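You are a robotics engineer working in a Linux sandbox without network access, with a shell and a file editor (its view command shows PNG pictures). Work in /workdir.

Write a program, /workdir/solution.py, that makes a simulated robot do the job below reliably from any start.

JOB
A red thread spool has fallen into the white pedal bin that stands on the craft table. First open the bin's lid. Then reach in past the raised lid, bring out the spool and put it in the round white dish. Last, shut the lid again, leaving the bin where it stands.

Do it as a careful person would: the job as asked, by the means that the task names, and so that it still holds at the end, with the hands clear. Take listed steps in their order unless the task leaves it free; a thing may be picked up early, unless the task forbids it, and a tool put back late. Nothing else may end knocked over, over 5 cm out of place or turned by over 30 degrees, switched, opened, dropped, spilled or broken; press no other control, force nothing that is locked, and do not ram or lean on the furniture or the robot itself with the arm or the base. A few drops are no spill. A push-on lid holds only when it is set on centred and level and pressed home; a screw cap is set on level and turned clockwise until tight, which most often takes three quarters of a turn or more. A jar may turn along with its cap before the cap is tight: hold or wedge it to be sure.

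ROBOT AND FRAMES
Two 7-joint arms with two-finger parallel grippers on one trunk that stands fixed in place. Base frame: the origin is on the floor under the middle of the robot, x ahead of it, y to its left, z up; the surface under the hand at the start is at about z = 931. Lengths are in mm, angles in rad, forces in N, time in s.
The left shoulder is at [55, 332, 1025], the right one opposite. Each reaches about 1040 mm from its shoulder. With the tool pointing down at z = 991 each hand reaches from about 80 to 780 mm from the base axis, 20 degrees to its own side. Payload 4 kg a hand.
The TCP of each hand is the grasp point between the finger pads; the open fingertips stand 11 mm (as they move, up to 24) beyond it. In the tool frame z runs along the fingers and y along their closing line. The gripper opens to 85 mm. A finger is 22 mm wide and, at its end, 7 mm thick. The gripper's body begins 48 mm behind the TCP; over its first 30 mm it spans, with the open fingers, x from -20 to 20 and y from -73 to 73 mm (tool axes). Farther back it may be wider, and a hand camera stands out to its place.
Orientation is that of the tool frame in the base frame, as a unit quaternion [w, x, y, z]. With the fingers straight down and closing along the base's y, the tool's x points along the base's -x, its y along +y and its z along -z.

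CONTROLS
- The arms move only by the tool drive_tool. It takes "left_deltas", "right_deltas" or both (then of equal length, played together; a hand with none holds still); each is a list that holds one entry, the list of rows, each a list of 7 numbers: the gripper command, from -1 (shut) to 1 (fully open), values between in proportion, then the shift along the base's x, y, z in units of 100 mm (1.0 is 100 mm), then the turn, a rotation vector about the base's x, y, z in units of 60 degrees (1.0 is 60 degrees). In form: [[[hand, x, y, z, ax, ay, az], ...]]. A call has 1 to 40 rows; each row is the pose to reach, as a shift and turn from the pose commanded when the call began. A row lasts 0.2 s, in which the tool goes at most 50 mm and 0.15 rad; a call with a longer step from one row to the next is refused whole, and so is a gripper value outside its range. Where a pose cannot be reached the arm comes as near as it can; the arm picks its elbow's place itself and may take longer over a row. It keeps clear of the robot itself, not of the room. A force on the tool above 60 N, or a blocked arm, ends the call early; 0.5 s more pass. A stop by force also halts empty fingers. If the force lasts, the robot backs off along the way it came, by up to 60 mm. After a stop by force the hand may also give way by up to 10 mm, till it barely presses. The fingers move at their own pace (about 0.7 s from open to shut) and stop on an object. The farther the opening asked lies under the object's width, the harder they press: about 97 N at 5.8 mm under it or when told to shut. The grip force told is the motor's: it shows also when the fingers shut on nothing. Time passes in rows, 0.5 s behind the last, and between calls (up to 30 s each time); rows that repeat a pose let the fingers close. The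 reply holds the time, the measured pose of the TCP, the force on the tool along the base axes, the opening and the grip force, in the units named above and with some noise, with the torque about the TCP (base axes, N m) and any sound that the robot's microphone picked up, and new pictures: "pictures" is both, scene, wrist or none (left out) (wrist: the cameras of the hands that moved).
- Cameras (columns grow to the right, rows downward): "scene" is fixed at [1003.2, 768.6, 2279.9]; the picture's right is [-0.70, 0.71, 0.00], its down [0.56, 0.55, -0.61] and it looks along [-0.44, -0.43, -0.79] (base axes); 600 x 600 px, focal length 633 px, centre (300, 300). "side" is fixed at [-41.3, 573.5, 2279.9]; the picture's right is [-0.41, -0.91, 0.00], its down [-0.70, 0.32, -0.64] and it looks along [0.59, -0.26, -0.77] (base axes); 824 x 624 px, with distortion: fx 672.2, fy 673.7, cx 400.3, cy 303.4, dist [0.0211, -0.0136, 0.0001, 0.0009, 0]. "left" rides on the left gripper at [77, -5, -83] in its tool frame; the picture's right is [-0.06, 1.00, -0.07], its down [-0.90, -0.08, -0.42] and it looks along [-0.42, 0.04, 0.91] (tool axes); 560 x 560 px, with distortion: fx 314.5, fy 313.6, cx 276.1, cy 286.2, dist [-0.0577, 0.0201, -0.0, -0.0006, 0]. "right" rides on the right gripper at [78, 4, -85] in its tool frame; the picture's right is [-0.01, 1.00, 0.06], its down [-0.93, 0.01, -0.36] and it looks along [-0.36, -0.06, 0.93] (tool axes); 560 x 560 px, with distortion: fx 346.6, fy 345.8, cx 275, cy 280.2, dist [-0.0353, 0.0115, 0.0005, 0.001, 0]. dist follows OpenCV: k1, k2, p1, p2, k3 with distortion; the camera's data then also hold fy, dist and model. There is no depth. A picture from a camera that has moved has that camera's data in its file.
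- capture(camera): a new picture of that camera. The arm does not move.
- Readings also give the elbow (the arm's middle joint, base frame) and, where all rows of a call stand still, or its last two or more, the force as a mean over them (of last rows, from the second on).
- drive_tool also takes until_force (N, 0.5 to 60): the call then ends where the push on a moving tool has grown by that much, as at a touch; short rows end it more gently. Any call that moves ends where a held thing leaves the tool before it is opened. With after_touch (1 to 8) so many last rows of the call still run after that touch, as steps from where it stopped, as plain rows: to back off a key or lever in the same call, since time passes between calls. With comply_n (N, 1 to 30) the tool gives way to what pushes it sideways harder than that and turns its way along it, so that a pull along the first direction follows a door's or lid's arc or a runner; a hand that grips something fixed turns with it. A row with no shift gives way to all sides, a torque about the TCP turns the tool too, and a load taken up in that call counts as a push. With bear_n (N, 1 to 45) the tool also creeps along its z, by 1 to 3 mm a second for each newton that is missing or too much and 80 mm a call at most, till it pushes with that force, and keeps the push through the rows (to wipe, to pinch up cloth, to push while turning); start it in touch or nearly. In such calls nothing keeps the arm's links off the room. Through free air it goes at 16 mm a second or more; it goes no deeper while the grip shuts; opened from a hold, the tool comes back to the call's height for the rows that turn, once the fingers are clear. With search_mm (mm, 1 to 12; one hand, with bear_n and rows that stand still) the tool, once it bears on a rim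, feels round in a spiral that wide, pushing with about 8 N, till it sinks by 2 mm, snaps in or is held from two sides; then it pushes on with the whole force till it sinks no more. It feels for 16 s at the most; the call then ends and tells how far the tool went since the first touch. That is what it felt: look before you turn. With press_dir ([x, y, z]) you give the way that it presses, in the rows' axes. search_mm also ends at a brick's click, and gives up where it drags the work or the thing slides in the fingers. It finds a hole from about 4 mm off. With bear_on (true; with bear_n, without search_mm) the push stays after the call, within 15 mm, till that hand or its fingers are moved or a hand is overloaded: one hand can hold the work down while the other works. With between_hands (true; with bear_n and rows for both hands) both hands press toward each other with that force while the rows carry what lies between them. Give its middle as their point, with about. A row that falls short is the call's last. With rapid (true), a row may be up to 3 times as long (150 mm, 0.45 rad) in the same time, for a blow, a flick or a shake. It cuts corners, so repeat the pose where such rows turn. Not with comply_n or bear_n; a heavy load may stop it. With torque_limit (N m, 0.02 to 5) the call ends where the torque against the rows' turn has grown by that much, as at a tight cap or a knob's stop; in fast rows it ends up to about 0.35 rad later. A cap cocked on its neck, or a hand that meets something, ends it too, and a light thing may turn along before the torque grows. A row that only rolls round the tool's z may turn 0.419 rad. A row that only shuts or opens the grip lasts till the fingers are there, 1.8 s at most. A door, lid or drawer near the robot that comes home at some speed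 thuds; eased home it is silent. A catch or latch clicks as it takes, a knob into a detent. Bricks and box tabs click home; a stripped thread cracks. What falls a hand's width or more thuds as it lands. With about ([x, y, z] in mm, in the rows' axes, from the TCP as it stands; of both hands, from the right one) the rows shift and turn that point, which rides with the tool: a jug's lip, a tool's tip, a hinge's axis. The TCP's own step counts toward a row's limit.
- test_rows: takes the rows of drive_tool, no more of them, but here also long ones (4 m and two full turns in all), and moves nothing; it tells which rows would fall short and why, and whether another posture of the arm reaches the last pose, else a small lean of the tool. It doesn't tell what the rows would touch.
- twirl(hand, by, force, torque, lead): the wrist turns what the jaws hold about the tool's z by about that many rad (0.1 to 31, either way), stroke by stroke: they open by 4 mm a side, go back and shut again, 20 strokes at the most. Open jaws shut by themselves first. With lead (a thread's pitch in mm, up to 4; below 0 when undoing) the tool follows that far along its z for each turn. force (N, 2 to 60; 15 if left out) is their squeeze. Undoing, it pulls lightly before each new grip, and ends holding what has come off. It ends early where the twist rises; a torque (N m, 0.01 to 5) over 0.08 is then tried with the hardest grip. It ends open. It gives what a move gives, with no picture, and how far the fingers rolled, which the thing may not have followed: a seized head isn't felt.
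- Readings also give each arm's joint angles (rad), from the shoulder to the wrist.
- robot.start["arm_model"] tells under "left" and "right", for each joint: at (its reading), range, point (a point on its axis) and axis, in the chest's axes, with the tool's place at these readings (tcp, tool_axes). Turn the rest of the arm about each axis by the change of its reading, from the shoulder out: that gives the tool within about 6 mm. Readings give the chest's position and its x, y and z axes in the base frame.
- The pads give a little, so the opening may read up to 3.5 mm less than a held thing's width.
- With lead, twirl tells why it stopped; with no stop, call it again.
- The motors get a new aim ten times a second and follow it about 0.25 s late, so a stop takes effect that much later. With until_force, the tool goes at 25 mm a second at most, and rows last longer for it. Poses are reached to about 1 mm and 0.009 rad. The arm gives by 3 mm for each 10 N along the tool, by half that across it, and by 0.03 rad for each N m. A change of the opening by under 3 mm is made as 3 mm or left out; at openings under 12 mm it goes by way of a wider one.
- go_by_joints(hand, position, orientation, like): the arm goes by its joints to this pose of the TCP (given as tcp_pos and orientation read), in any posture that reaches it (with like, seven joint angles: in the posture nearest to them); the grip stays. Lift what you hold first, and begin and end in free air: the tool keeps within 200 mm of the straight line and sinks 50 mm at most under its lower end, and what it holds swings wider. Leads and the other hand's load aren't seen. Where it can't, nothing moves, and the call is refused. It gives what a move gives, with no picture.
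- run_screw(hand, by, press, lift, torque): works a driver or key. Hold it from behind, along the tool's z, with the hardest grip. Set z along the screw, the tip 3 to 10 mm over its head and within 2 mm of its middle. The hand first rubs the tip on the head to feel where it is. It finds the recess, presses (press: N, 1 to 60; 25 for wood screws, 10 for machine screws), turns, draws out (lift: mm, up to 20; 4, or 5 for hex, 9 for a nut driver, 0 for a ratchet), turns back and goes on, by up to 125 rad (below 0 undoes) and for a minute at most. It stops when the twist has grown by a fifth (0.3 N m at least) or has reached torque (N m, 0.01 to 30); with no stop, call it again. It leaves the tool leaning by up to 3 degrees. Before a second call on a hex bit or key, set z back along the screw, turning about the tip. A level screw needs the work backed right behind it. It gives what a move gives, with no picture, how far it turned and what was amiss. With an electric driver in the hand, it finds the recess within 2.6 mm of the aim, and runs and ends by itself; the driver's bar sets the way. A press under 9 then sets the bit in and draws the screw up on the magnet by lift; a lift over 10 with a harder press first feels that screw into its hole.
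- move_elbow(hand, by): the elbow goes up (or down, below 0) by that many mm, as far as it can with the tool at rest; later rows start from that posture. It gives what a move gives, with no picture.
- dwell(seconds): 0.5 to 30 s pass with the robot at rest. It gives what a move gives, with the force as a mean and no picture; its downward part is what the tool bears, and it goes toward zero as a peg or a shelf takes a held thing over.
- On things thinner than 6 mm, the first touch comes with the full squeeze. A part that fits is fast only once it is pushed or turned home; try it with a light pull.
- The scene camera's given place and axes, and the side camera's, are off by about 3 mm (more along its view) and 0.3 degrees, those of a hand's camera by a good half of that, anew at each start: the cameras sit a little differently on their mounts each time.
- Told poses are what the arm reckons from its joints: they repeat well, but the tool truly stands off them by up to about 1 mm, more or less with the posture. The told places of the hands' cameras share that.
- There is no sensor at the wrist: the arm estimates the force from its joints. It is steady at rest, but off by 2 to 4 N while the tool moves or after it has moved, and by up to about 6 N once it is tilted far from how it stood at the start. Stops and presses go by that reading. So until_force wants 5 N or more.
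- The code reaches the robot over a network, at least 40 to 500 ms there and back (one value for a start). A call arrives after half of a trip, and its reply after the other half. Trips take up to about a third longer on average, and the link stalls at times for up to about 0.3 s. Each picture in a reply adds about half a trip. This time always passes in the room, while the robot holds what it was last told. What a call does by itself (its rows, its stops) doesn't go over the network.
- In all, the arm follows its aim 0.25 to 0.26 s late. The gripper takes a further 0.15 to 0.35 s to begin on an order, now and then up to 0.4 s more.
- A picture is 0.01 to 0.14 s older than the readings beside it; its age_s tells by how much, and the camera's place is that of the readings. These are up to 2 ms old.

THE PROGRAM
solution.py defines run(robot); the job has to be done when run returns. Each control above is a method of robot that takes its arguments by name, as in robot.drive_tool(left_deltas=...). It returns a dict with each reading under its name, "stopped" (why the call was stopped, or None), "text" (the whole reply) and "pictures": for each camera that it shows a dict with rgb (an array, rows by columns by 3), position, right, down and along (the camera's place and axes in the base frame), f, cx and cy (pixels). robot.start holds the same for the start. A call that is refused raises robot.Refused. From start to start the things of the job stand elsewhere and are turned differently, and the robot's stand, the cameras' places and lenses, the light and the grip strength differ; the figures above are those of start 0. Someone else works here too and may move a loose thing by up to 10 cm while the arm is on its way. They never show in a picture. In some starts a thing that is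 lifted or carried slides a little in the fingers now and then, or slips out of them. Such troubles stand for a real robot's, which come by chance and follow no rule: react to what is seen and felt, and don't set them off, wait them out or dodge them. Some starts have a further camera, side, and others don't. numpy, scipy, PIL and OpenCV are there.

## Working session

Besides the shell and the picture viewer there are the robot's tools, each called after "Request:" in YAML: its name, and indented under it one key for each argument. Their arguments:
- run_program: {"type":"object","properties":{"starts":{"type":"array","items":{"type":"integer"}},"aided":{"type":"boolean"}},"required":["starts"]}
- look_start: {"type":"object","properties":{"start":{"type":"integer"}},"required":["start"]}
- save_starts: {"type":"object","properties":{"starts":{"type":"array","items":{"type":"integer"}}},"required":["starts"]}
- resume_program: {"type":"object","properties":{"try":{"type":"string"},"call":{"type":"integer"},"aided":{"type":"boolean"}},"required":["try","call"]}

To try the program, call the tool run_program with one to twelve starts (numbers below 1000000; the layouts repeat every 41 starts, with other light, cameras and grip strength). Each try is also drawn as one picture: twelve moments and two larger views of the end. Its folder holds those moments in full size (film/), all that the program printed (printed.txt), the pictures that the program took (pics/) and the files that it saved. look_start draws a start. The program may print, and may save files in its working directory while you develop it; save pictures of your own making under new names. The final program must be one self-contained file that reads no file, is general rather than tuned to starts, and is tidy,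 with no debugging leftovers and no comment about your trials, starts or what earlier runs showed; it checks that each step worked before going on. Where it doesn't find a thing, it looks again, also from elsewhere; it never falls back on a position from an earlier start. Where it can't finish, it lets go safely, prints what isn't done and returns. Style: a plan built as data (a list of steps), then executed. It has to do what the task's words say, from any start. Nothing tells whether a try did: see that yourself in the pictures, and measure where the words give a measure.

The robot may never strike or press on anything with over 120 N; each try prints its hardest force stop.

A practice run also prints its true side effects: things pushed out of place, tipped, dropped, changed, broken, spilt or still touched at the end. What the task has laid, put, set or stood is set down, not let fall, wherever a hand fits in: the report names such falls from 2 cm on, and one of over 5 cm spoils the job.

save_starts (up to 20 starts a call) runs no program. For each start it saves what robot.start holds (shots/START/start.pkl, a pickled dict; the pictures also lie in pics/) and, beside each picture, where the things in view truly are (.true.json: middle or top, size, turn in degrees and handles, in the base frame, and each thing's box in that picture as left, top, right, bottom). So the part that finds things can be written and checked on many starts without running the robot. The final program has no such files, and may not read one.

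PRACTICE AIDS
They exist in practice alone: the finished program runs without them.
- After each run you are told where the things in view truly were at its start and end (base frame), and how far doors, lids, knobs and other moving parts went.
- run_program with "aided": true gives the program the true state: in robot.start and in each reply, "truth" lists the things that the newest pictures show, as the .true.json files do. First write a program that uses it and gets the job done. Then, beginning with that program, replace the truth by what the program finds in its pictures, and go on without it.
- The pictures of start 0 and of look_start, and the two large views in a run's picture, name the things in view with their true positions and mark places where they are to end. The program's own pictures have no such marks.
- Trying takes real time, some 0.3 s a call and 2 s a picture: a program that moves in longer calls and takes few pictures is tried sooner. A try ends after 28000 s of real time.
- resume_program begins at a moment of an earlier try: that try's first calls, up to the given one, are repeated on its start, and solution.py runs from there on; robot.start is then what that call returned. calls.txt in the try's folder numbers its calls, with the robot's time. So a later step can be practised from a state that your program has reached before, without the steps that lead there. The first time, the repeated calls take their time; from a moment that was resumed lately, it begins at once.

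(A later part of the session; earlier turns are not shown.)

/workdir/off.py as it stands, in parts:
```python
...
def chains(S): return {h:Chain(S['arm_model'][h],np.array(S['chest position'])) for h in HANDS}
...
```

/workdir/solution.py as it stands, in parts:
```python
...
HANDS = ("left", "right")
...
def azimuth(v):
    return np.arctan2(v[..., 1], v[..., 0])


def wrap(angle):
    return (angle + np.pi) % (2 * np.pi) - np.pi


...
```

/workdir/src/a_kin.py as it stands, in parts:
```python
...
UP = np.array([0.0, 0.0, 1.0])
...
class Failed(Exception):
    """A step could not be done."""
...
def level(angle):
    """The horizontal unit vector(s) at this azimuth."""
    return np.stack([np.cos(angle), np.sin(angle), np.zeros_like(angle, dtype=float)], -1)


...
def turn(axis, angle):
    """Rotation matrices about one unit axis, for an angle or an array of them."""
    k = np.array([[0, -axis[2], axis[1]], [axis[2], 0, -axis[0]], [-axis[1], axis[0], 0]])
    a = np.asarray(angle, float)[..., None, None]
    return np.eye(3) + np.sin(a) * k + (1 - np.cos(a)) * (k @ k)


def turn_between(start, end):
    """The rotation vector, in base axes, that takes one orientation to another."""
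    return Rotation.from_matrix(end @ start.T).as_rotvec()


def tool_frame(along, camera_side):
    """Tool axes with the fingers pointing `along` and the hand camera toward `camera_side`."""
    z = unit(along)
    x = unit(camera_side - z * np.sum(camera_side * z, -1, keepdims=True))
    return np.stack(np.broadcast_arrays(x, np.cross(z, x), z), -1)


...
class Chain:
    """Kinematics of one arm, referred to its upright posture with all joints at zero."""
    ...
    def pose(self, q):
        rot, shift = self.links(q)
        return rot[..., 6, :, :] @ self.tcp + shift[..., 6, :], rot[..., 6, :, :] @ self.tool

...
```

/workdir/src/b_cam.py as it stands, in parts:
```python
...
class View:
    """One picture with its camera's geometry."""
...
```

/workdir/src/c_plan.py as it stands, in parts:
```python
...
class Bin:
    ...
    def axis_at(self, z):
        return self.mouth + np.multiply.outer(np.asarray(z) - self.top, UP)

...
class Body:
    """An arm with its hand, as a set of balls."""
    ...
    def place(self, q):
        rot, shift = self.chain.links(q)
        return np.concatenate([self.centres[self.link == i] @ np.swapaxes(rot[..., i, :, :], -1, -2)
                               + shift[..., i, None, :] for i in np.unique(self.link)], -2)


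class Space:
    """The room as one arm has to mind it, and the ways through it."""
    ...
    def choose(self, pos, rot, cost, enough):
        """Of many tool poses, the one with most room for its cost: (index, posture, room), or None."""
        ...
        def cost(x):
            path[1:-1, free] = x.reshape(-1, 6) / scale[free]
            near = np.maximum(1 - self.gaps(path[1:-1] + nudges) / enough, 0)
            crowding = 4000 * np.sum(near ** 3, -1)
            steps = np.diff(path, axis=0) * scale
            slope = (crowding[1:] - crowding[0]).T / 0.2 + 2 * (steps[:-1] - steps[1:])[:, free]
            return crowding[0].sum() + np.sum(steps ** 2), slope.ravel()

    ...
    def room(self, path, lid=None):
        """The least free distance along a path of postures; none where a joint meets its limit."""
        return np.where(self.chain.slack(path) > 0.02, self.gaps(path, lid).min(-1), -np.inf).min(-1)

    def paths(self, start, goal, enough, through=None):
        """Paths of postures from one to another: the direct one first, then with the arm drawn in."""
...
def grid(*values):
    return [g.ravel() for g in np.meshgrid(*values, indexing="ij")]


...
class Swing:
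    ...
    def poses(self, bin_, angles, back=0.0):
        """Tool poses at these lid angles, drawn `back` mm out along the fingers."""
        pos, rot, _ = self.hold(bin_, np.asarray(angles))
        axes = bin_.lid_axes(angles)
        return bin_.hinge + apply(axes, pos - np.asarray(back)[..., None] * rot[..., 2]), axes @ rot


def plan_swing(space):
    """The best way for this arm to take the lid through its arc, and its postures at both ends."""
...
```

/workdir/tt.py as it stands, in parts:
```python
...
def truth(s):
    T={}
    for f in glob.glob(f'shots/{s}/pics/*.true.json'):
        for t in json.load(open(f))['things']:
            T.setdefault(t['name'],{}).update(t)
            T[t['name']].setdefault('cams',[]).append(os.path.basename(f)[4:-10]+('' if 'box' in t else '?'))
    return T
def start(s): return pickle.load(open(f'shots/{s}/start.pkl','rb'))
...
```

```bash
cd /workdir && cat src/c_plan.py && cat off.py tt.py mont.py xlib.py
```

```text
# ---------------------------------------------------------------- the bin, the arm's body, the room

LID_OPEN = np.radians(94)     # the hinge's stop
LID_PUSHED = np.radians(92)   # how far the finger takes the lid: past its balance, short of the stop


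class Bin:
    """The pedal bin. Its parts are laid out in proportion to its radius and height."""

    def __init__(self, x, y, radius, foot, top, facing):
        self.params = np.array([x, y, radius, foot, top, facing], float)
        self.radius, self.foot, self.top, self.facing = radius, foot, top, facing
        self.height = top - foot
        self.floor = foot + 0.068 * self.height
        self.mouth = np.array([x, y, top], float)
        front = level(facing)
        self.axes = np.column_stack([front, np.cross(UP, front), UP])
        self.hinge = self.mouth - radius * front + 4 * UP
        self.tab_end, self.tab_half = 2.19 * radius, 0.31 * radius

    def axis_at(self, z):
        return self.mouth + np.multiply.outer(np.asarray(z) - self.top, UP)

    def lid_axes(self, angle):
        """Columns: from the hinge to the tab, along the hinge, out of the lid's top."""
        return self.axes @ turn((0, -1, 0), angle)

    def distance(self, points, lid, hollow):
        r = self.radius
        p = (points - self.mouth) @ self.axes
        out = np.hypot(p[..., 0], p[..., 1]) - 0.955 * r
        wall = outside((np.abs(out) if hollow else out) - 0.03 * r, p[..., 2])
        pedal = outside(np.abs(p[..., 0] - 1.2 * r) - 0.22 * r, np.abs(p[..., 1]) - 0.4 * r,
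                        p[..., 2] + 0.86 * self.height)
        hinge = outside(np.abs(p[..., 0] + 0.98 * r) - 0.07 * r, np.abs(p[..., 1]) - 0.3 * r,
                        np.abs(p[..., 2] + 15) - 25)
        p = (points - self.hinge) @ self.lid_axes(lid)
        out = np.hypot(p[..., 0] - r, p[..., 1]) - 0.98 * r
        cover = outside(out, np.maximum(-2 - p[..., 2], p[..., 2] - dome(-out)))
        tab = outside(np.abs(p[..., 0] - 2.05 * r) - 0.14 * r, np.abs(p[..., 1]) - self.tab_half,
                      np.abs(p[..., 2] - 2) - 3)
        return np.minimum.reduce([wall, pedal, hinge, cover, tab])


def dome(inset):
    """Height of the lid's top over the hinge, this far in from its rim."""
    return np.clip(9 + 0.7 * inset, 9, 32)


def outside(*excess):
    """Signed distance from a solid, given by how much a point exceeds each of its bounds."""
    return np.sqrt(sum(np.maximum(e, 0) ** 2 for e in excess)) + np.minimum(np.maximum.reduce(excess), 0)


def fingertip(opening):
    """How far the fingertips stand beyond the TCP at this opening."""
    return np.sqrt(57 ** 2 - (opening / 2 - 5) ** 2) - 32.5


class Body:
    """An arm with its hand, as a set of balls."""

    def __init__(self, chain, camera, opening, fingers=True, load=None):
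        shoulder, elbow, wrist = chain.points[[1, 3, 5]]
        balls = [(2, shoulder + t * (elbow - shoulder), 58) for t in (0.5, 0.65, 0.8)] + [(3, elbow, 68)]
        balls += [(3, elbow + t * (wrist - elbow), r) for t, r in ((0.2, 57), (0.33, 48), (0.44, 42), (0.52, 38))]
        balls += [(3, elbow + t * (wrist - elbow), 36) for t in np.linspace(0.58, 1, 10)]
        balls += [(4, wrist + side * chain.axes[5], 38) for side in (-22, 22)]
        hand = [((0, 0, z), 38) for z in np.linspace(-285, -122, 8)]
        hand += [((-38, 0, -108), 19), ((-38, 0, -92), 19), ((55, 0, -110), 10), (camera, 21)]
        hand += [((60, y, -149), 19) for y in (-34, 0, 34)]
        for side in (-1, 1):
            hand += [((0, side * 18, -76), 27), ((0, side * (50 + 0.12 * opening), -70 - 0.15 * opening), 18)]
            if fingers:
                hand += [((0, side * (opening / 2 + 18), -24 - 0.15 * opening), 20)]
                hand += [((x, side * (opening / 2 + 4), fingertip(opening) - z), 4.5)
                         for x in (-7, 7) for z in (4, 18)]
        if load is not None:
            hand.append(load)
        balls += [(6, chain.tcp + chain.tool @ np.array(c, float), r) for c, r in hand]
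        self.chain = chain
        self.link, self.centres, self.radii = (np.array(column) for column in zip(*balls))

    def place(self, q):
        rot, shift = self.chain.links(q)
        return np.concatenate([self.centres[self.link == i] @ np.swapaxes(rot[..., i, :, :], -1, -2)
                               + shift[..., i, None, :] for i in np.unique(self.link)], -2)


class Space:
    """The room as one arm has to mind it, and the ways through it."""

    def __init__(self, body, bin_, lid, others, hollow=False, clutter=0.0):
        self.body, self.chain, self.bin, self.lid = body, body.chain, bin_, lid
        self.others, self.hollow, self.clutter = others, hollow, clutter
        self.bounds = self.chain.limits + [0.12, -0.12]
        self.bounds[3, 0], self.bounds[5, 0] = 0.3, 0.4

    def gaps(self, q, lid=None):
        """The free distance round each ball of the arm."""
        p = self.body.place(q)
        table = outside(p[..., 2] - self.bin.foot - self.clutter, 120 - p[..., 0])
        mast = np.hypot(p[..., 0], p[..., 1]) - np.where(p[..., 2] > 1600, 150, 70)
        plate = outside(p[..., 0] - 150, np.abs(p[..., 1]) - 450, p[..., 2] - 780)
        gap = np.minimum.reduce([self.bin.distance(p, self.lid if lid is None else lid, self.hollow),
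                                 table, mast, plate])
        centres, radii = self.others
        apart = np.sum(p * p, -1)[..., None] - 2 * p @ centres.T + np.sum(centres * centres, -1)
        return np.minimum(gap, (np.sqrt(np.abs(apart)) - radii).min(-1)) - self.body.radii

    def allows(self, q):
        with np.errstate(invalid="ignore"):
            return np.all((q >= self.bounds[:, 0]) & (q <= self.bounds[:, 1]), -1)

    def choose(self, pos, rot, cost, enough):
        """Of many tool poses, the one with most room for its cost: (index, posture, room), or None."""
        q = self.chain.solve(pos, rot)
        usable = np.flatnonzero(self.allows(q))
        if not len(usable):
            return None
        room = self.gaps(q[usable]).min(-1)
        best = np.argmax(np.minimum(room, enough) - np.broadcast_to(cost, len(q))[usable])
        return usable[best], q[usable[best]], room[best]

    def smooth(self, corners, enough):
        """A path of postures through the corners, bent away from everything nearer than `enough`."""
        corners = np.array(corners)
        along = np.append(0, np.cumsum(np.linalg.norm(np.diff(corners, axis=0), axis=1) + 1e-6))
        count = int(np.clip(along[-1] / 0.1, 16, 36))
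        path = np.column_stack([np.interp(np.linspace(0, along[-1], count), along, c) for c in corners.T])
        scale = np.array([500, 500, 400, 400, 250, 300, 110.0])
        free = [0, 1, 3, 4, 5, 6]
        nudges = np.vstack([np.zeros(7), np.diag(0.2 / scale)[free]])[:, None]

        def cost(x):
            path[1:-1, free] = x.reshape(-1, 6) / scale[free]
            near = np.maximum(1 - self.gaps(path[1:-1] + nudges) / enough, 0)
            crowding = 4000 * np.sum(near ** 3, -1)
            steps = np.diff(path, axis=0) * scale
            slope = (crowding[1:] - crowding[0]).T / 0.2 + 2 * (steps[:-1] - steps[1:])[:, free]
            return crowding[0].sum() + np.sum(steps ** 2), slope.ravel()

        bounds = np.tile(self.bounds[free] * scale[free, None], (count - 2, 1))
        result = optimize.minimize(cost, (path * scale)[1:-1, free].ravel(), jac=True, method="L-BFGS-B",
                                   bounds=bounds, options={"maxiter": 60, "ftol": 1e-4})
        path[1:-1, free] = result.x.reshape(-1, 6) / scale[free]
        return path

    def room(self, path, lid=None):
        """The least free distance along a path of postures; none where a joint meets its limit."""
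        return np.where(self.chain.slack(path) > 0.02, self.gaps(path, lid).min(-1), -np.inf).min(-1)

    def paths(self, start, goal, enough, through=None):
        """Paths of postures from one to another: the direct one first, then with the arm drawn in."""
        detours = [through] if through is not None else [[]] + [
            [np.array([q[0], lean, 0, elbow, *q[4:]]) for q in (start, goal)]
            for lean, elbow in ((-0.1, 1.0), (-0.5, 1.7))]
        for corners in detours:
            yield ndimage.zoom(self.smooth([start, *corners, goal], enough), (2, 1), order=1, mode="nearest")


def grid(*values):
    return [g.ravel() for g in np.meshgrid(*values, indexing="ij")]


def ramp(x, low, high):
    return np.clip((x - low) / (high - low), 0, 1)


LID_CLEARED = np.radians(-2.5)   # the lower finger hangs this far under the shut lid's tab
LID_STANDOFF = 50.0              # the fingers come to the lid and leave it along their own length


class Swing:
    """A way for the hand to go along with the lid, which lies loosely between its fingers.

    The hand begins at the tab, turned from its front edge to a side edge by `skew`. Where the raised
    tab would be out of reach, it moves on by `slide` round the lid's rim as the lid rises. It ends
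    turned by `skew_open` against the edge and by `pitch` toward the lid's underside.
    """

    def __init__(self, skew, slide, skew_open, pitch, flip, opening):
        self.style = [np.asarray(v, float)[..., None] for v in (skew, slide, skew_open, pitch, flip, opening)]
        self.opening = opening

    def hold(self, bin_, angles):
        """Tool pose in the lid's axes with the lid on the lower finger, and its play under the upper."""
        skew, slide, skew_open, pitch, flip, opening = self.style
        r = bin_.radius
        on_rim = ramp(angles, 0.25, 0.55) * (slide != 0)
        bearing = slide * ramp(angles, 0.4, 1.3)
        skew = bearing + skew + (skew_open - skew) * ramp(angles, 0.1, 1.5)
        pitch = pitch * ramp(angles, 0.1, LID_PUSHED)
        z = np.stack([-np.cos(pitch) * np.cos(skew), np.cos(pitch) * np.sin(skew), np.sin(pitch)], -1)
        y = unit(UP - z * z[..., 2:])
        x = np.cross(y, z)
        outward = level(-bearing)
        span = r * (1.19 - 0.21 * on_rim) - 15 - 3 * on_rim + 11 * np.abs(np.sum(x * outward, -1))
        tip = [r, 0, 0] + span[..., None] * outward
        tip[..., 1] += (1 - on_rim) * (24 - bin_.tab_half) * np.sin(skew)
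        across, back = grid((-11, 0, 11), np.arange(0, 37, 4.0))
        upper = tip[..., None, :] + across[:, None] * x[..., None, :] - back[:, None] * z[..., None, :]
        lower = upper - (opening[..., None] * y)[..., None, :]

        def top(p):
            inset = 0.98 * r - np.hypot(p[..., 0] - r, p[..., 1])
            on_tab = (p[..., 0] < bin_.tab_end + 1) & (np.abs(p[..., 1]) < bin_.tab_half + 1)
            return np.where(inset > -1, dome(inset), np.where(on_tab, 5, -1e3))

        rise = -2 - np.where(top(lower) > 0, lower[..., 2], -1e3).max(-1)
        pos = tip + rise[..., None] * UP - opening[..., None] / 2 * y - fingertip(opening)[..., None] * z
        rot = np.stack([flip[..., None] * x, flip[..., None] * y, z], -1)
        return pos, rot, (upper[..., 2] - top(upper)).min(-1) + rise

    def poses(self, bin_, angles, back=0.0):
        """Tool poses at these lid angles, drawn `back` mm out along the fingers."""
        pos, rot, _ = self.hold(bin_, np.asarray(angles))
        axes = bin_.lid_axes(angles)
        return bin_.hinge + apply(axes, pos - np.asarray(back)[..., None] * rot[..., 2]), axes @ rot


def plan_swing(space):
    """The best way for this arm to take the lid through its arc, and its postures at both ends."""
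    bin_, chain = space.bin, space.chain
    ends = np.radians(grid((-100, -80, -60, -40, 0, 40, 60, 80, 100), np.arange(-90, 91, 15), np.arange(0, 57, 8))).T
    ends = ends[(ends[:, 0] == 0) | (np.abs(ends[:, 1]) < 0.8)]
    openings = np.arange(36, 85, 4.0)
    play = Swing(0, *ends.T[..., None], 1, openings).hold(bin_, np.array([LID_PUSHED]))[2][..., 0]
    ends = np.column_stack([ends, openings[np.argmin(np.abs(play - 30), 1)]])[play.max(1) > 16]
    skew, flip, twist, end = grid(np.radians(np.arange(-90, 91, 10)), (-1, 1), (-0.5, 0, 0.5), np.arange(len(ends)))
    styles = np.column_stack([skew, ends[end, :3], flip, ends[end, 3]])
    angles = np.concatenate([[LID_CLEARED], np.linspace(LID_CLEARED, LID_PUSHED, 14), [LID_PUSHED]])
    back = np.concatenate([[LID_STANDOFF], np.zeros(14), [LID_STANDOFF]])
    for part in ([-2], [1], slice(None)):
        q = chain.solve(*Swing(*styles.T).poses(bin_, angles[part], back[part]), twist[:, None])
        usable = space.allows(q).all(-1)
        styles, twist, q = styles[usable], twist[usable], q[usable]
    strides = np.abs(np.diff(q, axis=1))
    play = Swing(*styles.T).hold(bin_, angles)[2].min(-1)
    cost = (16 * styles[:, 3] ** 2 + 4 * np.abs(styles[:, 1]) + 3 * np.abs(styles[:, 0] - styles[:, 2])
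            + 2 * strides.max(-1).sum(-1) + 8 * strides[..., 0].sum(-1) + 6 * np.abs(twist))
    best = [i for i in np.argsort(cost) if play[i] > 10 and strides[i].max() < 0.7][:600]
    if not best:
        return None
    styles, cost = styles[best], cost[best]
    q = chain.follow(q[best, 0], *Swing(*styles.T).poses(bin_, angles, back))
    room, slack = space.room(q, np.maximum(angles, 0)), chain.slack(q).min(-1)
    cost += (10 * np.abs(q[..., 2]).max(-1) - np.minimum(room, 20) - 40 * np.minimum(slack, 0.35)
             - 15 * np.minimum(q[..., 5].min(-1), 0.8))
    return next(((Swing(*styles[i]), q[i, 0], q[i, -1]) for i in np.argsort(cost)
                 if room[i] > 6 and slack[i] > 0.08), None)
import os
os.environ['OMP_NUM_THREADS']=os.environ['OPENBLAS_NUM_THREADS']='1'
import glob,time,json
for _f in sorted(glob.glob('src/*.py')): exec(compile(open(_f).read(),_f,'exec'))
from tt import truth,start,ids
np.set_printoptions(suppress=True,precision=2,linewidth=170)
def tbin(s):
    T=truth(s); l=T['pedal bin lid']; pv=np.array(l['pivot']); h=np.array(l['handles'][0]); fa=azimuth(h-pv)
    if 'pedal bin' in T:
        b=T['pedal bin']; return Bin(*b['centre'][:2],b['size'][0]/2,*b['foot_top_z'],fa)
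    R=np.linalg.norm((h-pv)[:2])/2.095; c=pv+R*level(fa)
    return Bin(c[0],c[1],R,T['white sorting dish']['foot_top_z'][0]-1.5,pv[2]-4,fa)
def chains(S): return {h:Chain(S['arm_model'][h],np.array(S['chest position'])) for h in HANDS}
def load(f):
    d=json.load(open(f+'.json')); d['rgb']=cv2.imread(f+'.png')[:,:,::-1]; return d
import json,glob,pickle,os,numpy as np
def truth(s):
    T={}
    for f in glob.glob(f'shots/{s}/pics/*.true.json'):
        for t in json.load(open(f))['things']:
            T.setdefault(t['name'],{}).update(t)
            T[t['name']].setdefault('cams',[]).append(os.path.basename(f)[4:-10]+('' if 'box' in t else '?'))
    return T
def start(s): return pickle.load(open(f'shots/{s}/start.pkl','rb'))
def ids(): return sorted(int(x) for x in os.listdir('shots'))
import sys,cv2,numpy as np
out,n,sz,*fs=sys.argv[1:]; n=int(n);sz=int(sz)
ims=[]
for f in fs:
    im=cv2.imread(f); k=sz/max(im.shape[:2]); im=cv2.resize(im,None,fx=k,fy=k,interpolation=cv2.INTER_AREA if k<1 else cv2.INTER_CUBIC)
    c=np.zeros((sz,sz,3),np.uint8); c[:im.shape[0],:im.shape[1]]=im[:sz,:sz]
    p=f.split('/'); cv2.putText(c,(p[1] if len(p)>2 else '')+' '+p[-1][:-4],(3,14),0,0.45,(0,255,255),1); ims.append(c)
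while len(ims)%n: ims.append(ims[0]*0)
cv2.imwrite(out,np.vstack([np.hstack(ims[i:i+n]) for i in range(0,len(ims),n)]))
import numpy as np, cv2, pickle
from scipy.spatial.transform import Rotation as Rot
UP=np.array([0,0,1.])
def unit(v): v=np.asarray(v,float); return v/np.linalg.norm(v)
def q2m(q): return Rot.from_quat([q[1],q[2],q[3],q[0]]).as_matrix()
def m2q(m): q=Rot.from_matrix(m).as_quat(); return [float(q[3]),float(q[0]),float(q[1]),float(q[2])]
def frame(z,xh):
    z=unit(z); x=unit(np.asarray(xh,float)-z*np.dot(xh,z)); return np.column_stack([x,np.cross(z,x),z])
class B:
    def __init__(s,robot):
        s.r=robot; s.last=robot.start; s.g={h:(1. if robot.start[h+'_width']>80 else robot.start[h+'_width']/42.5-1) for h in('left','right')}; s.T={}; s.note(robot.start)
    def note(s,o):
        if 'left_tcp_pos' in o or 'right_tcp_pos' in o: s.last={**s.last,**o}
        t=o.get('truth') or []
        if isinstance(t,dict): t=t.get('things',t)
        for x in t: s.T[x['name']]=x
        return o
    def pose(s,h): return np.array(s.last[h+'_tcp_pos']),q2m(s.last[h+'_orientation'])
    def go(s,h,pts,g=None,step=40,turn=.13,hold=0,**kw):
        p0,R0=s.pose(h); rows=[]; p,R=p0,R0
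        if g is not None: s.g[h]=g
        for p1,R1 in pts:
            p1=p if p1 is None else np.array(p1,float); R1=R if R1 is None else R1
            rv=Rot.from_matrix(R1@R.T).as_rotvec()
            n=int(max(1,np.ceil(np.linalg.norm(p1-p)/step),np.ceil(np.linalg.norm(rv)/turn)))
            for i in range(1,n+1): rows.append((p+(p1-p)*i/n,Rot.from_rotvec(rv*i/n).as_matrix()@R))
            p,R=p1,R1
        rows+= [rows[-1]]*hold
        while rows:
            ch,rows=rows[:40],rows[40:]
            d=[[s.g[h],*((a-p0)/100),*(Rot.from_matrix(b@R0.T).as_rotvec()/np.radians(60))] for a,b in ch]
            k=dict(kw)
            if rows: k.pop('pictures',None)
            o=s.note(s.r.drive_tool(**{h+'_deltas':[[[float(x) for x in r] for r in d]]},**k))
            p0,R0=ch[-1]
            if o['stopped']: break
        pm,Rm=s.pose(h)
        print(h,'t',o['time'],'err',np.round(pm-p,1),'%.3f'%np.linalg.norm(Rot.from_matrix(Rm@R.T).as_rotvec()),'F',o[h+'_ft_force'],'w',o[h+'_width'],'q',o[h+'_joint angles'],o['stopped'])
        return o
    def cap(s,c):
        o=s.note(s.r.capture(camera=c)); return o
    def st(s):
        for n,t in s.T.items():
            if any(k in n for k in('bin','pedal','spool')): print('    ',t)
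```

```bash
cd /workdir && cat solution.py && ls runs runs/012* | head -40 && python -c "
from off import *
S=start(1); print([k for k in S]); T=truth(1)
for n,t in T.items(): print(n,{k:v for k,v in t.items() if k not in('name','box','cams')})
print(S['text'][:1500])
"
```

```text
import numpy as np, cv2, pickle
from scipy.spatial.transform import Rotation as Rot
UP=np.array([0,0,1.])
def unit(v): v=np.asarray(v,float); return v/np.linalg.norm(v)
def q2m(q): return Rot.from_quat([q[1],q[2],q[3],q[0]]).as_matrix()
def m2q(m): q=Rot.from_matrix(m).as_quat(); return [float(q[3]),float(q[0]),float(q[1]),float(q[2])]
def frame(z,xh):
    z=unit(z); x=unit(np.asarray(xh,float)-z*np.dot(xh,z)); return np.column_stack([x,np.cross(z,x),z])
class B:
    def __init__(s,robot):
        s.r=robot; s.last=robot.start; s.g={h:(1. if robot.start[h+'_width']>80 else robot.start[h+'_width']/42.5-1) for h in('left','right')}; s.T={}; s.note(robot.start)
    def note(s,o):
        if 'left_tcp_pos' in o or 'right_tcp_pos' in o: s.last={**s.last,**o}
        t=o.get('truth') or []
        if isinstance(t,dict): t=t.get('things',t)
        for x in t: s.T[x['name']]=x
        return o
    def pose(s,h): return np.array(s.last[h+'_tcp_pos']),q2m(s.last[h+'_orientation'])
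    def go(s,h,pts,g=None,step=40,turn=.13,hold=0,**kw):
        p0,R0=s.pose(h); rows=[]; p,R=p0,R0
        if g is not None: s.g[h]=g
        for p1,R1 in pts:
            p1=p if p1 is None else np.array(p1,float); R1=R if R1 is None else R1
            rv=Rot.from_matrix(R1@R.T).as_rotvec()
            n=int(max(1,np.ceil(np.linalg.norm(p1-p)/step),np.ceil(np.linalg.norm(rv)/turn)))
            for i in range(1,n+1): rows.append((p+(p1-p)*i/n,Rot.from_rotvec(rv*i/n).as_matrix()@R))
            p,R=p1,R1
        rows+= [rows[-1]]*hold
        while rows:
            ch,rows=rows[:40],rows[40:]
            d=[[s.g[h],*((a-p0)/100),*(Rot.from_matrix(b@R0.T).as_rotvec()/np.radians(60))] for a,b in ch]
            k=dict(kw)
            if rows: k.pop('pictures',None)
            o=s.note(s.r.drive_tool(**{h+'_deltas':[[[float(x) for x in r] for r in d]]},**k))
            p0,R0=ch[-1]
            if o['stopped']: break
        pm,Rm=s.pose(h)
        print(h,'t',o['time'],'err',np.round(pm-p,1),'%.3f'%np.linalg.norm(Rot.from_matrix(Rm@R.T).as_rotvec()),'F',o[h+'_ft_force'],'w',o[h+'_width'],'q',o[h+'_joint angles'],o['stopped'])
        return o
    def cap(s,c):
        o=s.note(s.r.capture(camera=c)); return o
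    def st(s):
        for n,t in s.T.items():
            if any(k in n for k in('bin','pedal','spool')): print('    ',t)
import cv2
import numpy as np
from scipy import ndimage, optimize
from scipy.spatial.transform import Rotation

UP = np.array([0.0, 0.0, 1.0])
HANDS = ("left", "right")


class Failed(Exception):
    """A step could not be done."""


# ---------------------------------------------------------------- geometry

def unit(v):
    v = np.asarray(v, float)
    return v / np.linalg.norm(v, axis=-1, keepdims=True)


def level(angle):
    """The horizontal unit vector(s) at this azimuth."""
    return np.stack([np.cos(angle), np.sin(angle), np.zeros_like(angle, dtype=float)], -1)


def azimuth(v):
    return np.arctan2(v[..., 1], v[..., 0])


def wrap(angle):
    return (angle + np.pi) % (2 * np.pi) - np.pi


def turn(axis, angle):
    """Rotation matrices about one unit axis, for an angle or an array of them."""
    k = np.array([[0, -axis[2], axis[1]], [axis[2], 0, -axis[0]], [-axis[1], axis[0], 0]])
    a = np.asarray(angle, float)[..., None, None]
    return np.eye(3) + np.sin(a) * k + (1 - np.cos(a)) * (k @ k)


def turn_between(start, end):
    """The rotation vector, in base axes, that takes one orientation to another."""
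    return Rotation.from_matrix(end @ start.T).as_rotvec()


def tool_frame(along, camera_side):
    """Tool axes with the fingers pointing `along` and the hand camera toward `camera_side`."""
    z = unit(along)
    x = unit(camera_side - z * np.sum(camera_side * z, -1, keepdims=True))
    return np.stack(np.broadcast_arrays(x, np.cross(z, x), z), -1)


def apply(rot, v):
    return np.einsum("...ij,...j->...i", rot, v)


class Chain:
    """Kinematics of one arm, referred to its upright posture with all joints at zero."""

    def __init__(self, model, chest):
        self.limits = np.array(model["range"])
        self.axes = unit(model["axis"])
        self.points = np.array(model["point"]) + chest
        self.tcp = np.array(model["tcp"]) + chest
        self.tool = Rotation.from_matrix(np.array(model["tool_axes"]).T).as_matrix()
        rot, shift = self.links(-np.array(model["at"]))
        self.axes, self.points = apply(rot, self.axes), apply(rot, self.points) + shift
        self.tcp, self.tool = rot[6] @ self.tcp + shift[6], rot[6] @ self.tool
        self.shoulder = np.append(self.points[0, :2], self.points[1, 2])

    def links(self, q):
        """Rotation and shift of each of the seven links at joint angles q (..., 7)."""
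        rot, shift, out = np.eye(3), np.zeros(3), []
        for i in range(7):
            step = turn(self.axes[i], q[..., i])
            shift = shift + apply(rot, self.points[i] - step @ self.points[i])
            rot = rot @ step
            out.append((rot, shift))
        return np.stack([o[0] for o in out], -3), np.stack([o[1] for o in out], -2)

    def pose(self, q):
        rot, shift = self.links(q)
        return rot[..., 6, :, :] @ self.tcp + shift[..., 6, :], rot[..., 6, :, :] @ self.tool

    def solve(self, pos, rot):
        """Joint angles that give this tool pose with the elbow on top; NaN where it is out of reach."""
        pos = np.asarray(pos, float)
        whole = rot @ self.tool.T
        wrist = pos + whole @ (self.points[5] - self.tcp) - self.shoulder
        upper = self.points[3, 2] - self.points[1, 2]
        fore = self.points[5, 2] - self.points[3, 2]
        aside = self.points[5, 1] - self.shoulder[1]
        with np.errstate(invalid="ignore"):
            out = np.sqrt(wrist[..., 0] ** 2 + wrist[..., 1] ** 2 - aside ** 2)
            elbow = np.arccos((out ** 2 + wrist[..., 2] ** 2 - upper ** 2 - fore ** 2) / (2 * upper * fore))
        swing = wrap(azimuth(wrist) - np.arctan2(aside, out))
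        lean = np.arctan2(out, wrist[..., 2]) - np.arctan2(fore * np.sin(elbow), upper + fore * np.cos(elbow))
        m = np.swapaxes(turn(UP, swing) @ turn((0, 1, 0), lean + elbow), -1, -2) @ whole
        q = np.stack([swing, lean, 0 * swing, elbow,
                      np.arctan2(m[..., 1, 2], m[..., 0, 2]),
                      np.arccos(np.clip(m[..., 2, 2], -1, 1)),
                      np.arctan2(m[..., 2, 1], -m[..., 2, 0])], -1)
        return q * np.sign(self.axes[:, 1] + self.axes[:, 2])

    def slack(self, q):
        """How far the nearest joint is from its limit (rad); negative where q is no posture."""
        return np.nan_to_num(np.minimum(q - self.limits[:, 0], self.limits[:, 1] - q).min(-1), nan=-9.0)

    def jacobian(self, q):
        rot, shift = self.links(q)
        axes, points = apply(rot, self.axes), apply(rot, self.points) + shift
        return np.vstack([np.cross(axes, rot[6] @ self.tcp + shift[6] - points).T / 1000, axes.T])
def run(robot):
    b=B(robot); S=robot.start
    C={h:Chain(S['arm_model'][h],np.array(S['chest position'])) for h in HANDS}
    def gj(h,q):
        q=np.array(q,float); p,R=C[h].pose(q); q0=np.array(b.last[h+'_joint angles']); P=C[h].pose(np.linspace(q0,q,21))[0]
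        dev=np.linalg.norm(P-np.linspace(P[0],P[-1],21),axis=1).max(); sink=min(P[0,2],P[-1,2])-P[:,2].min()
        for k in range(2):
          try:
            o=b.note(robot.go_by_joints(hand=h,position=[float(x) for x in p],orientation=m2q(R),like=[float(x) for x in q]))
            print('ok',o['time'],np.round(q,2),np.round(o[h+'_joint angles']-q,2),round(dev),round(sink)); return o
          except robot.Refused as e:
            print('refused',np.round(q,2),np.round(p),round(dev),round(sink),e)
    h='left'
    gj(h,[0,-.1,0,1.5,0,1.5,1.5])
    for q in ([-1.3,-.27,0,2.2,-1.58,1.58,.4],[-1.18,-.36,0,2.28,-1.64,1.44,.39],[-1.78,-.15,0,1.91,-1.57,1.73,.22],[-1.28,.61,0,.46,-1.55,1.55,-2.1],[-1.2,.3,0,.9,-1,1.4,-1],[-1.09,.85,0,.32,-1.86,1.59,-2.06],[-.3,0,0,1.5,0,1.2,0],[.75,.23,0,2.08,1.73,1.45,-.73],[1.1,.22,0,2.2,1.66,1.55,-.84],[1.05,.43,0,2.2,1.43,1.7,-1.05],[1.05,.3,0,2.2,1.43,1.9,-1.05],[1.05,.3,.5,2.2,1.43,1.9,-1.05],[0,.2,0,1.3,0,1.5,0],[0,.2,0,1.3,0,1.8,0],[0,.2,0,1.3,0,1.9,0],[0,.7,0,.35,0,1.9,0]): gj(h,q)
runs:
003_start1
004_start1
005_start1
006_start1
007_start1
008_start9
009_start9
010_start1
011_start1
012_start9

runs/012_start9:
calls.txt
film
film.png
pics
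printed.txt
solution.py
['stopped', 'text', 'time', 'left_tcp_pos', 'left_orientation', 'left_ft_force', 'left_torque', 'left_width', 'left_grip_force', 'left_joint angles', 'left_elbow', 'right_tcp_pos', 'right_orientation', 'right_ft_force', 'right_torque', 'right_width', 'right_grip_force', 'right_joint angles', 'right_elbow', 'chest position', 'chest axes', 'pictures', 'arm_model']
pedal bin lid {'centre': [624.0, 270.0, 1217.0], 'handles': [[505.0, 181.0, 1205.0]], 'moves': 'turns', 'axis': [-0.6, 0.8, 0.0], 'pivot': [735.0, 353.0, 1203.0], 'now': -0.0, 'shut_open': [0.0, 94.0]}
white sorting dish {'centre': [945.0, 64.0, 866.0], 'size': [115.0, 112.0, 36.0], 'yaw': -95.0, 'tilt': 0, 'foot_top_z': [848.0, 884.0]}
pedal {'centre': [493.0, 173.0, 886.0], 'handles': [[491.0, 171.0, 892.0]], 'moves': 'turns', 'axis': [0.6, -0.8, 0.0], 'pivot': [709.0, 333.0, 883.0], 'now': 0.0, 'shut_open': [0.0, 6.0]}
pedal bin {'centre': [625.0, 271.0, 1023.0], 'size': [275.0, 275.0, 352.0], 'yaw': -53.0, 'tilt': 0, 'foot_top_z': [847.0, 1199.0]}
time: 0.0
left_tcp_pos: [373.8, 335.9, 1129.6]
left_orientation: [0.001, -0.003, 1.0, -0.001]
left_ft_force: [0.0, 0.0, 0.0]
left_torque: [0.0, 0.0, 0.0]
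left_width: 85.2
left_grip_force: 0.1
left_joint angles: [1.901, -0.581, 1.159, 1.62, 0.536, 1.747, 2.431]
left_elbow: [142.0, 540.9, 1379.9]
right_tcp_pos: [373.5, -335.6, 1128.9]
right_orientation: [-0.001, -0.001, 1.0, -0.001]
right_ft_force: [0.0, 0.0, 0.0]
right_torque: [0.0, 0.0, 0.0]
right_width: 85.2
right_grip_force: 0.1
right_joint angles: [2.04, -0.733, 1.049, 1.618, 0.653, 1.874, 2.239]
right_elbow: [193.1, -573.9, 1341.1]
chest position: [0.1, 0.0, 1024.9]
chest axes: [[1.0, 0.0, 0.0], [0.0, 1.0, 0.0], [0.0, 0.0, 1.0]]
```

View /workdir/start0/pics/000_scene.png

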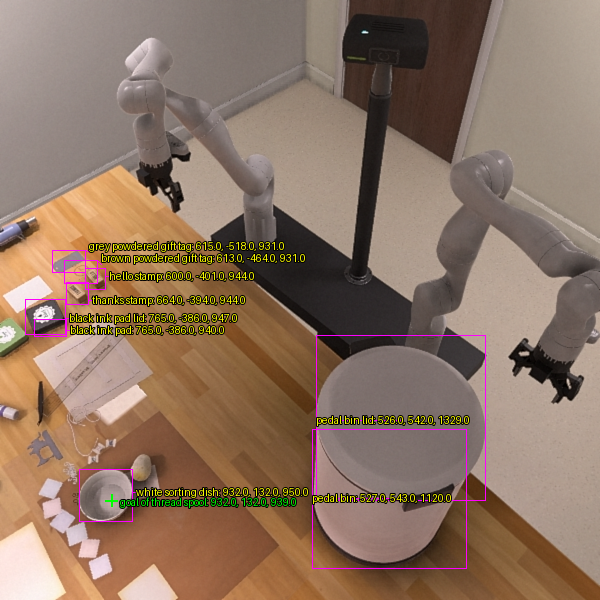

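```bash
cd /workdir && cat > src/d_arm.py <<'EOF'


# ---------------------------------------------------------------- moving

class Arm:
    """One arm of the robot: its readings and its moves."""

    def __init__(self, robot, name):
        self.robot, self.name = robot, name
        self.chain = Chain(robot.start["arm_model"][name], np.array(robot.start["chest position"]))
        self.read(robot.start)
        self.opening = min(self.width, 85.0)
        view = View(robot.start["pictures"][name])
        self.eye, self.gaze = (view.eye - self.pos) @ self.rot, view.axes[2] @ self.rot

    def read(self, reply):
        w, x, y, z = reply[self.name + "_orientation"]
        self.pos, self.rot = np.array(reply[self.name + "_tcp_pos"]), Rotation.from_quat([x, y, z, w]).as_matrix()
        self.q, self.width = np.array(reply[self.name + "_joint angles"]), reply[self.name + "_width"]
        self.force = np.array(reply[self.name + "_ft_force"])
        return reply

    def body(self, opening=None, **details):
        return Body(self.chain, self.eye - 14 * self.gaze, self.width if opening is None else opening, **details)

    def look(self):
        return View(self.robot.capture(camera=self.name)["pictures"][self.name])

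    def drive(self, pos, rot, pace=40.0, **options):
        """Take the tool through these poses at `pace` mm a row; tells why it stopped early, if it did."""
        pos = np.vstack([self.pos, pos])
        rot = Rotation.from_matrix([self.rot, *np.broadcast_to(rot, (len(pos) - 1, 3, 3))])
        strides = np.maximum(np.linalg.norm(np.diff(pos, axis=0), axis=1) / pace,
                             (rot[1:] * rot[:-1].inv()).magnitude() / min(0.12, pace / 150))
        along = np.append(0, np.cumsum(strides + 1e-6))
        marks = np.linspace(0, along[-1], int(np.ceil(along[-1])) + 1)[1:]
        for part in np.array_split(marks, np.ceil(len(marks) / 40)):
            shifts = np.column_stack([np.interp(part, along, c) for c in pos.T]) - self.pos
            turns = turn_between(self.rot, Slerp(along, rot)(part).as_matrix())
            rows = np.column_stack([np.full(len(part), self.opening / 42.5 - 1), shifts / 100, turns / np.radians(60)])
            reply = self.read(self.robot.drive_tool(**{self.name + "_deltas": [rows.tolist()]}, **options))
            if reply["stopped"]:
                return reply["stopped"]
        return None if np.linalg.norm(self.pos - pos[-1]) < 8 else "the hand fell short"

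    def move(self, pos, rot, pace=40.0):
        trouble = self.drive(pos, rot, pace)
        if trouble:
            raise Failed(trouble)

    def open_to(self, opening):
        self.opening = float(opening)
        self.drive(self.pos, self.rot)

    def hop(self, q):
        """Go straight to a posture by the joints; where the robot won't, steer the tool along the same way."""
        pos, rot = self.chain.pose(np.linspace(self.q, q, 13)[1:])
        x, y, z, w = Rotation.from_matrix(rot[-1]).as_quat().tolist()
        try:
            self.read(self.robot.go_by_joints(hand=self.name, position=pos[-1].tolist(),
                                              orientation=[w, x, y, z], like=q.tolist()))
        except self.robot.Refused:
            self.move(pos, rot)

    def travel(self, space, goal):
        """Go to a posture by a way that keeps clear of the room."""
        need = min(12.0, space.room(np.array([self.q, goal])) - 4)
        path = next((p for p in space.paths(self.q, goal, 45.0) if space.room(p) > need), None)
        if path is None:
            raise Failed("the arm finds no free way")
        need = min(25.0, space.room(path) - 3)
        while len(path) > 1:
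            lines = np.linspace(self.q, path[1:], 16, axis=1)
            tcp = self.chain.pose(lines)[0]
            bulge = np.linalg.norm(tcp - np.linspace(tcp[:, 0], tcp[:, -1], 16, axis=1), axis=-1).max(-1)
            sag = tcp[:, [0, -1], 2].min(-1) - tcp[..., 2].min(-1)
            direct = (space.room(lines) > need) & (bulge < 150) & (sag < 35)
            path = path[1 + max(np.flatnonzero(direct), default=0):]
            self.hop(path[0])

    def vantage(self, space, target, distances, headings, dips, cost):
        """A posture from which the hand camera looks at the target, or None."""
        distance, heading, dip, roll = grid(distances, headings, dips, np.radians(np.arange(-180, 180, 30)))
        gaze = level(heading) * np.cos(dip)[:, None] - UP * np.sin(dip)[:, None]
        rot = tool_frame(gaze, UP + level(heading)) @ turn(UP, roll) @ tool_frame(self.gaze, np.eye(3)[0]).T
        pos = target - distance[:, None] * gaze - rot @ self.eye
        found = space.choose(pos, rot, cost(distance, heading, dip) + 6 * np.abs(roll), 45.0)
        return found[1] if found and found[2] > 15 else None
EOF
sed -i 's/^from scipy.spatial.transform import Rotation$/from scipy.spatial.transform import Rotation, Slerp/' src/a_kin.py
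python -c "
from off import *
C=chains(start(1)); print(C['left'].limits); print(C['left'].axes)
"; cat runs/012_start9/printed.txt | head -30
```

```text
[[-3.05  3.05]
 [-2.2   2.2 ]
 [-3.05  3.05]
 [ 0.03  2.53]
 [-3.05  3.05]
 [-2.04  2.04]
 [-3.05  3.05]]
[[ 0.  0. -1.]
 [-0.  1.  0.]
 [ 0.  0.  1.]
 [-0.  1. -0.]
 [-0. -0.  1.]
 [-0.  1. -0.]
 [-0.  0.  1.]]
ok 5.7 [ 0.  -0.1  0.   1.5  0.   1.5  1.5] [ 0.04 -0.    0.03  0.    0.   -0.   -0.01] 68 0
ok 11.1 [-1.3  -0.27  0.    2.2  -1.58  1.58  0.4 ] [ 0.04 -0.    0.03 -0.    0.   -0.02  0.  ] 114 27
ok 12.4 [-1.18 -0.36  0.    2.28 -1.64  1.44  0.39] [-0.01  0.   -0.01  0.01 -0.01  0.01  0.01] 1 0
ok 14.8 [-1.78 -0.15  0.    1.91 -1.57  1.73  0.22] [ 0.08  0.    0.06  0.    0.   -0.01  0.  ] 21 0
refused [-1.28  0.61  0.    0.46 -1.55  1.55 -2.1 ] [ 508.  744. 1518.] 47 0 it found no way there; nothing moved
refused [-1.28  0.61  0.    0.46 -1.55  1.55 -2.1 ] [ 508.  744. 1518.] 47 0 it found no way there; nothing moved
ok 19.7 [-1.2  0.3  0.   0.9 -1.   1.4 -1. ] [ 0.01 -0.    0.02  0.   -0.    0.    0.  ] 22 6
refused [-1.09  0.85  0.    0.32 -1.86  1.59 -2.06] [ 585.  694. 1504.] 34 0 it found no way there; nothing moved
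refused [-1.09  0.85  0.    0.32 -1.86  1.59 -2.06] [ 585.  694. 1504.] 34 0 it found no way there; nothing moved
ok 24.0 [-0.3  0.   0.   1.5  0.   1.2  0. ] [-0.15  0.   -0.15 -0.    0.   -0.    0.  ] 53 0
ok 29.9 [ 0.75  0.23  0.    2.08  1.73  1.45 -0.73] [-0.05  0.01 -0.06 -0.    0.    0.02  0.  ] 144 68
ok 31.7 [ 1.1   0.22  0.    2.2   1.66  1.55 -0.84] [-0.03  0.   -0.03 -0.    0.    0.    0.  ] 6 0
ok 33.3 [ 1.05  0.43  0.    2.2   1.43  1.7  -1.05] [ 0.01 -0.    0.01  0.01  0.01 -0.   -0.01] 6 0
ok 34.8 [ 1.05  0.3   0.    2.2   1.43  1.9  -1.05] [ 0.04 -0.    0.04  0.   -0.   -0.01 -0.  ] 3 0
ok 36.9 [ 1.05  0.3   0.5   2.2   1.43  1.9  -1.05] [-0.02 -0.   -0.02  0.01  0.    0.01 -0.01] 10 0
ok 41.9 [0.  0.2 0.  1.3 0.  1.5 0. ] [ 0.01  0.    0.02 -0.   -0.    0.    0.  ] 139 56
ok 43.7 [0.  0.2 0.  1.3 0.  1.8 0. ] [ 0.01  0.    0.02  0.   -0.    0.    0.  ] 3 3
ok 44.9 [0.  0.2 0.  1.3 0.  1.9 0. ] [ 0.01 -0.    0.02  0.    0.   -0.    0.  ] 0 0
ok 48.2 [0.   0.7  0.   0.35 0.   1.9  0.  ] [ 0.01  0.01  0.04 -0.01 -0.03  0.01  0.01] 15 0
```

```bash
cd /workdir && mkdir -p exp && cat > exp/common.py <<'EOF'

# ---- aided helpers
import pickle, json
class Spy:
    """wraps robot: keeps truth, prints calls"""
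    def __init__(s, robot, verbose=True):
        s.r=robot; s.start=robot.start; s.Refused=robot.Refused; s.T={}; s.verbose=verbose; s.note(robot.start); s.n=0
    def note(s,o):
        t=o.get('truth') or []
        if isinstance(t,dict): t=t.get('things',t)
        for x in t: s.T[x['name']]=x
        return o
    def __getattr__(s,name):
        f=getattr(s.r,name)
        def g(**k):
            s.n+=1
            try: o=s.note(f(**k))
            except s.Refused as e:
                print(s.n,name,'REFUSED',str(e)[:80],np.round(k.get('like',0),2)); raise
            h=k.get('hand') or ('left' if 'left_deltas' in k else 'right' if 'right_deltas' in k else None)
            if s.verbose and h:
                rows=k.get(h+'_deltas')
                print(s.n,name[:5],h[0],len(rows[0]) if rows else '', 't',o['time'],np.round(o[h+'_tcp_pos']),'F',o[h+'_ft_force'],'w',o[h+'_width'],'q',np.round(o[h+'_joint angles'],2),o['stopped'] or '',[l for l in o['text'].split('\n') if 'heard' in l] or '')
            return o
        return g
def true_bin(T):
    l=T['pedal bin lid']; pv=np.array(l['pivot']); ax=np.array(l['axis']); h=np.array(l['handles'][0]); fa=azimuth(h-pv)
    if 'pedal bin' in T:
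        b=T['pedal bin']; return Bin(*b['centre'][:2],b['size'][0]/2,*b['foot_top_z'],azimuth(np.array(b['centre'])-pv) if l['now']>20 else fa)
    R=np.linalg.norm((h-pv)[:2])/2.095; c=pv+R*level(fa)
    return Bin(c[0],c[1],R,T['white sorting dish']['foot_top_z'][0]-1.5,pv[2]-4,fa)
np.set_printoptions(suppress=True,precision=2,linewidth=170)
EOF
cat > exp/e1.py <<'EOF'

def run(robot):
    robot=Spy(robot); T=robot.T
    arms=[Arm(robot,h) for h in HANDS]
    B=true_bin(T)
    arm,other=sorted(arms,key=lambda a:np.linalg.norm((a.chain.shoulder-B.mouth)[:2]))
    def space(a,lid,hollow=False,clutter=60,**k):
        o=arms[1-arms.index(a)]; b=o.body()
        return Space(a.body(**k),B,lid,(b.place(o.q),b.radii),hollow,clutter)
    def toward(a): return azimuth(B.mouth-a.chain.shoulder)
    for a in (other,arm):
        sp=space(a,0)
        tgt=B.mouth+0.4*B.radius*level(B.facing)-50*UP
        q=a.vantage(sp,tgt,(340,400,470,550,650),toward(a)+np.radians(np.arange(-80,81,20)),np.radians((25,35,45,55,65)),
            lambda d,h,p: (d-340)*0.04+12*np.abs(p-0.8)+8*np.abs(wrap(h-B.facing-np.pi)))
        print('vantage',a.name,q)
        if q is None: continue
        a.travel(sp,q); a.look()
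    plan=plan_swing(space(arm,0,clutter=0,opening=70,fingers=False))
    if plan is None: print('no swing'); return
    swing,q0,q1=plan
    print('swing',[float(np.round(v[0],2)) for v in swing.style],q0,q1)
    arm.open_to(swing.opening)
    arm.travel(space(arm,0),q0)
    arm.look()
    arm.move(*swing.poses(B,[LID_CLEARED]),10)
    arm.move(*swing.poses(B,np.linspace(LID_CLEARED,LID_PUSHED,40)),13)
    arm.move(*swing.poses(B,[LID_PUSHED],LID_STANDOFF),10)
    robot.capture(camera='scene'); other.look(); arm.look()
    print('LID',T['pedal bin lid']['now'],'moved',true_bin(T).params-B.params,'q',arm.q-q1)
    qe=arm.q
    sp=space(arm,LID_OPEN)
    tgt=B.axis_at(B.floor)
    q=arm.vantage(sp,tgt,B.height+np.array((90,130,170,220)),np.radians(np.arange(0,360,30)),np.radians((80,85,89.9)),
            lambda d,h,p: np.abs(d-B.height-170)*0.05+60*np.abs(p-np.pi/2))
    print('lookin',q)
    if q is not None:
        arm.travel(sp,q); arm.look()
        for n in T:
            if 'spool' in n: print('SPOOL',T[n],'rel',(np.array(T[n]['centre'])-B.axis_at(B.foot))@B.axes,B.radius,B.height)
    arm.travel(sp,qe)
    arm.move(*swing.poses(B,[LID_PUSHED]),10)
    arm.move(*swing.poses(B,np.linspace(LID_PUSHED,0.12,40)),13)
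    arm.move(*swing.poses(B,np.linspace(0.1,LID_CLEARED,4)),4)
    arm.move(*swing.poses(B,[LID_CLEARED],LID_STANDOFF),10)
    robot.capture(camera='scene')
    print('LID',T['pedal bin lid']['now'],'moved',true_bin(T).params-B.params)
EOF
cat > mk.sh <<'EOF'
#!/bin/bash
# mk.sh [exp files...]
cat src/*.py "$@" > solution.py
EOF
chmod +x mk.sh; ./mk.sh exp/common.py exp/e1.py
```

```text
(no output)
```

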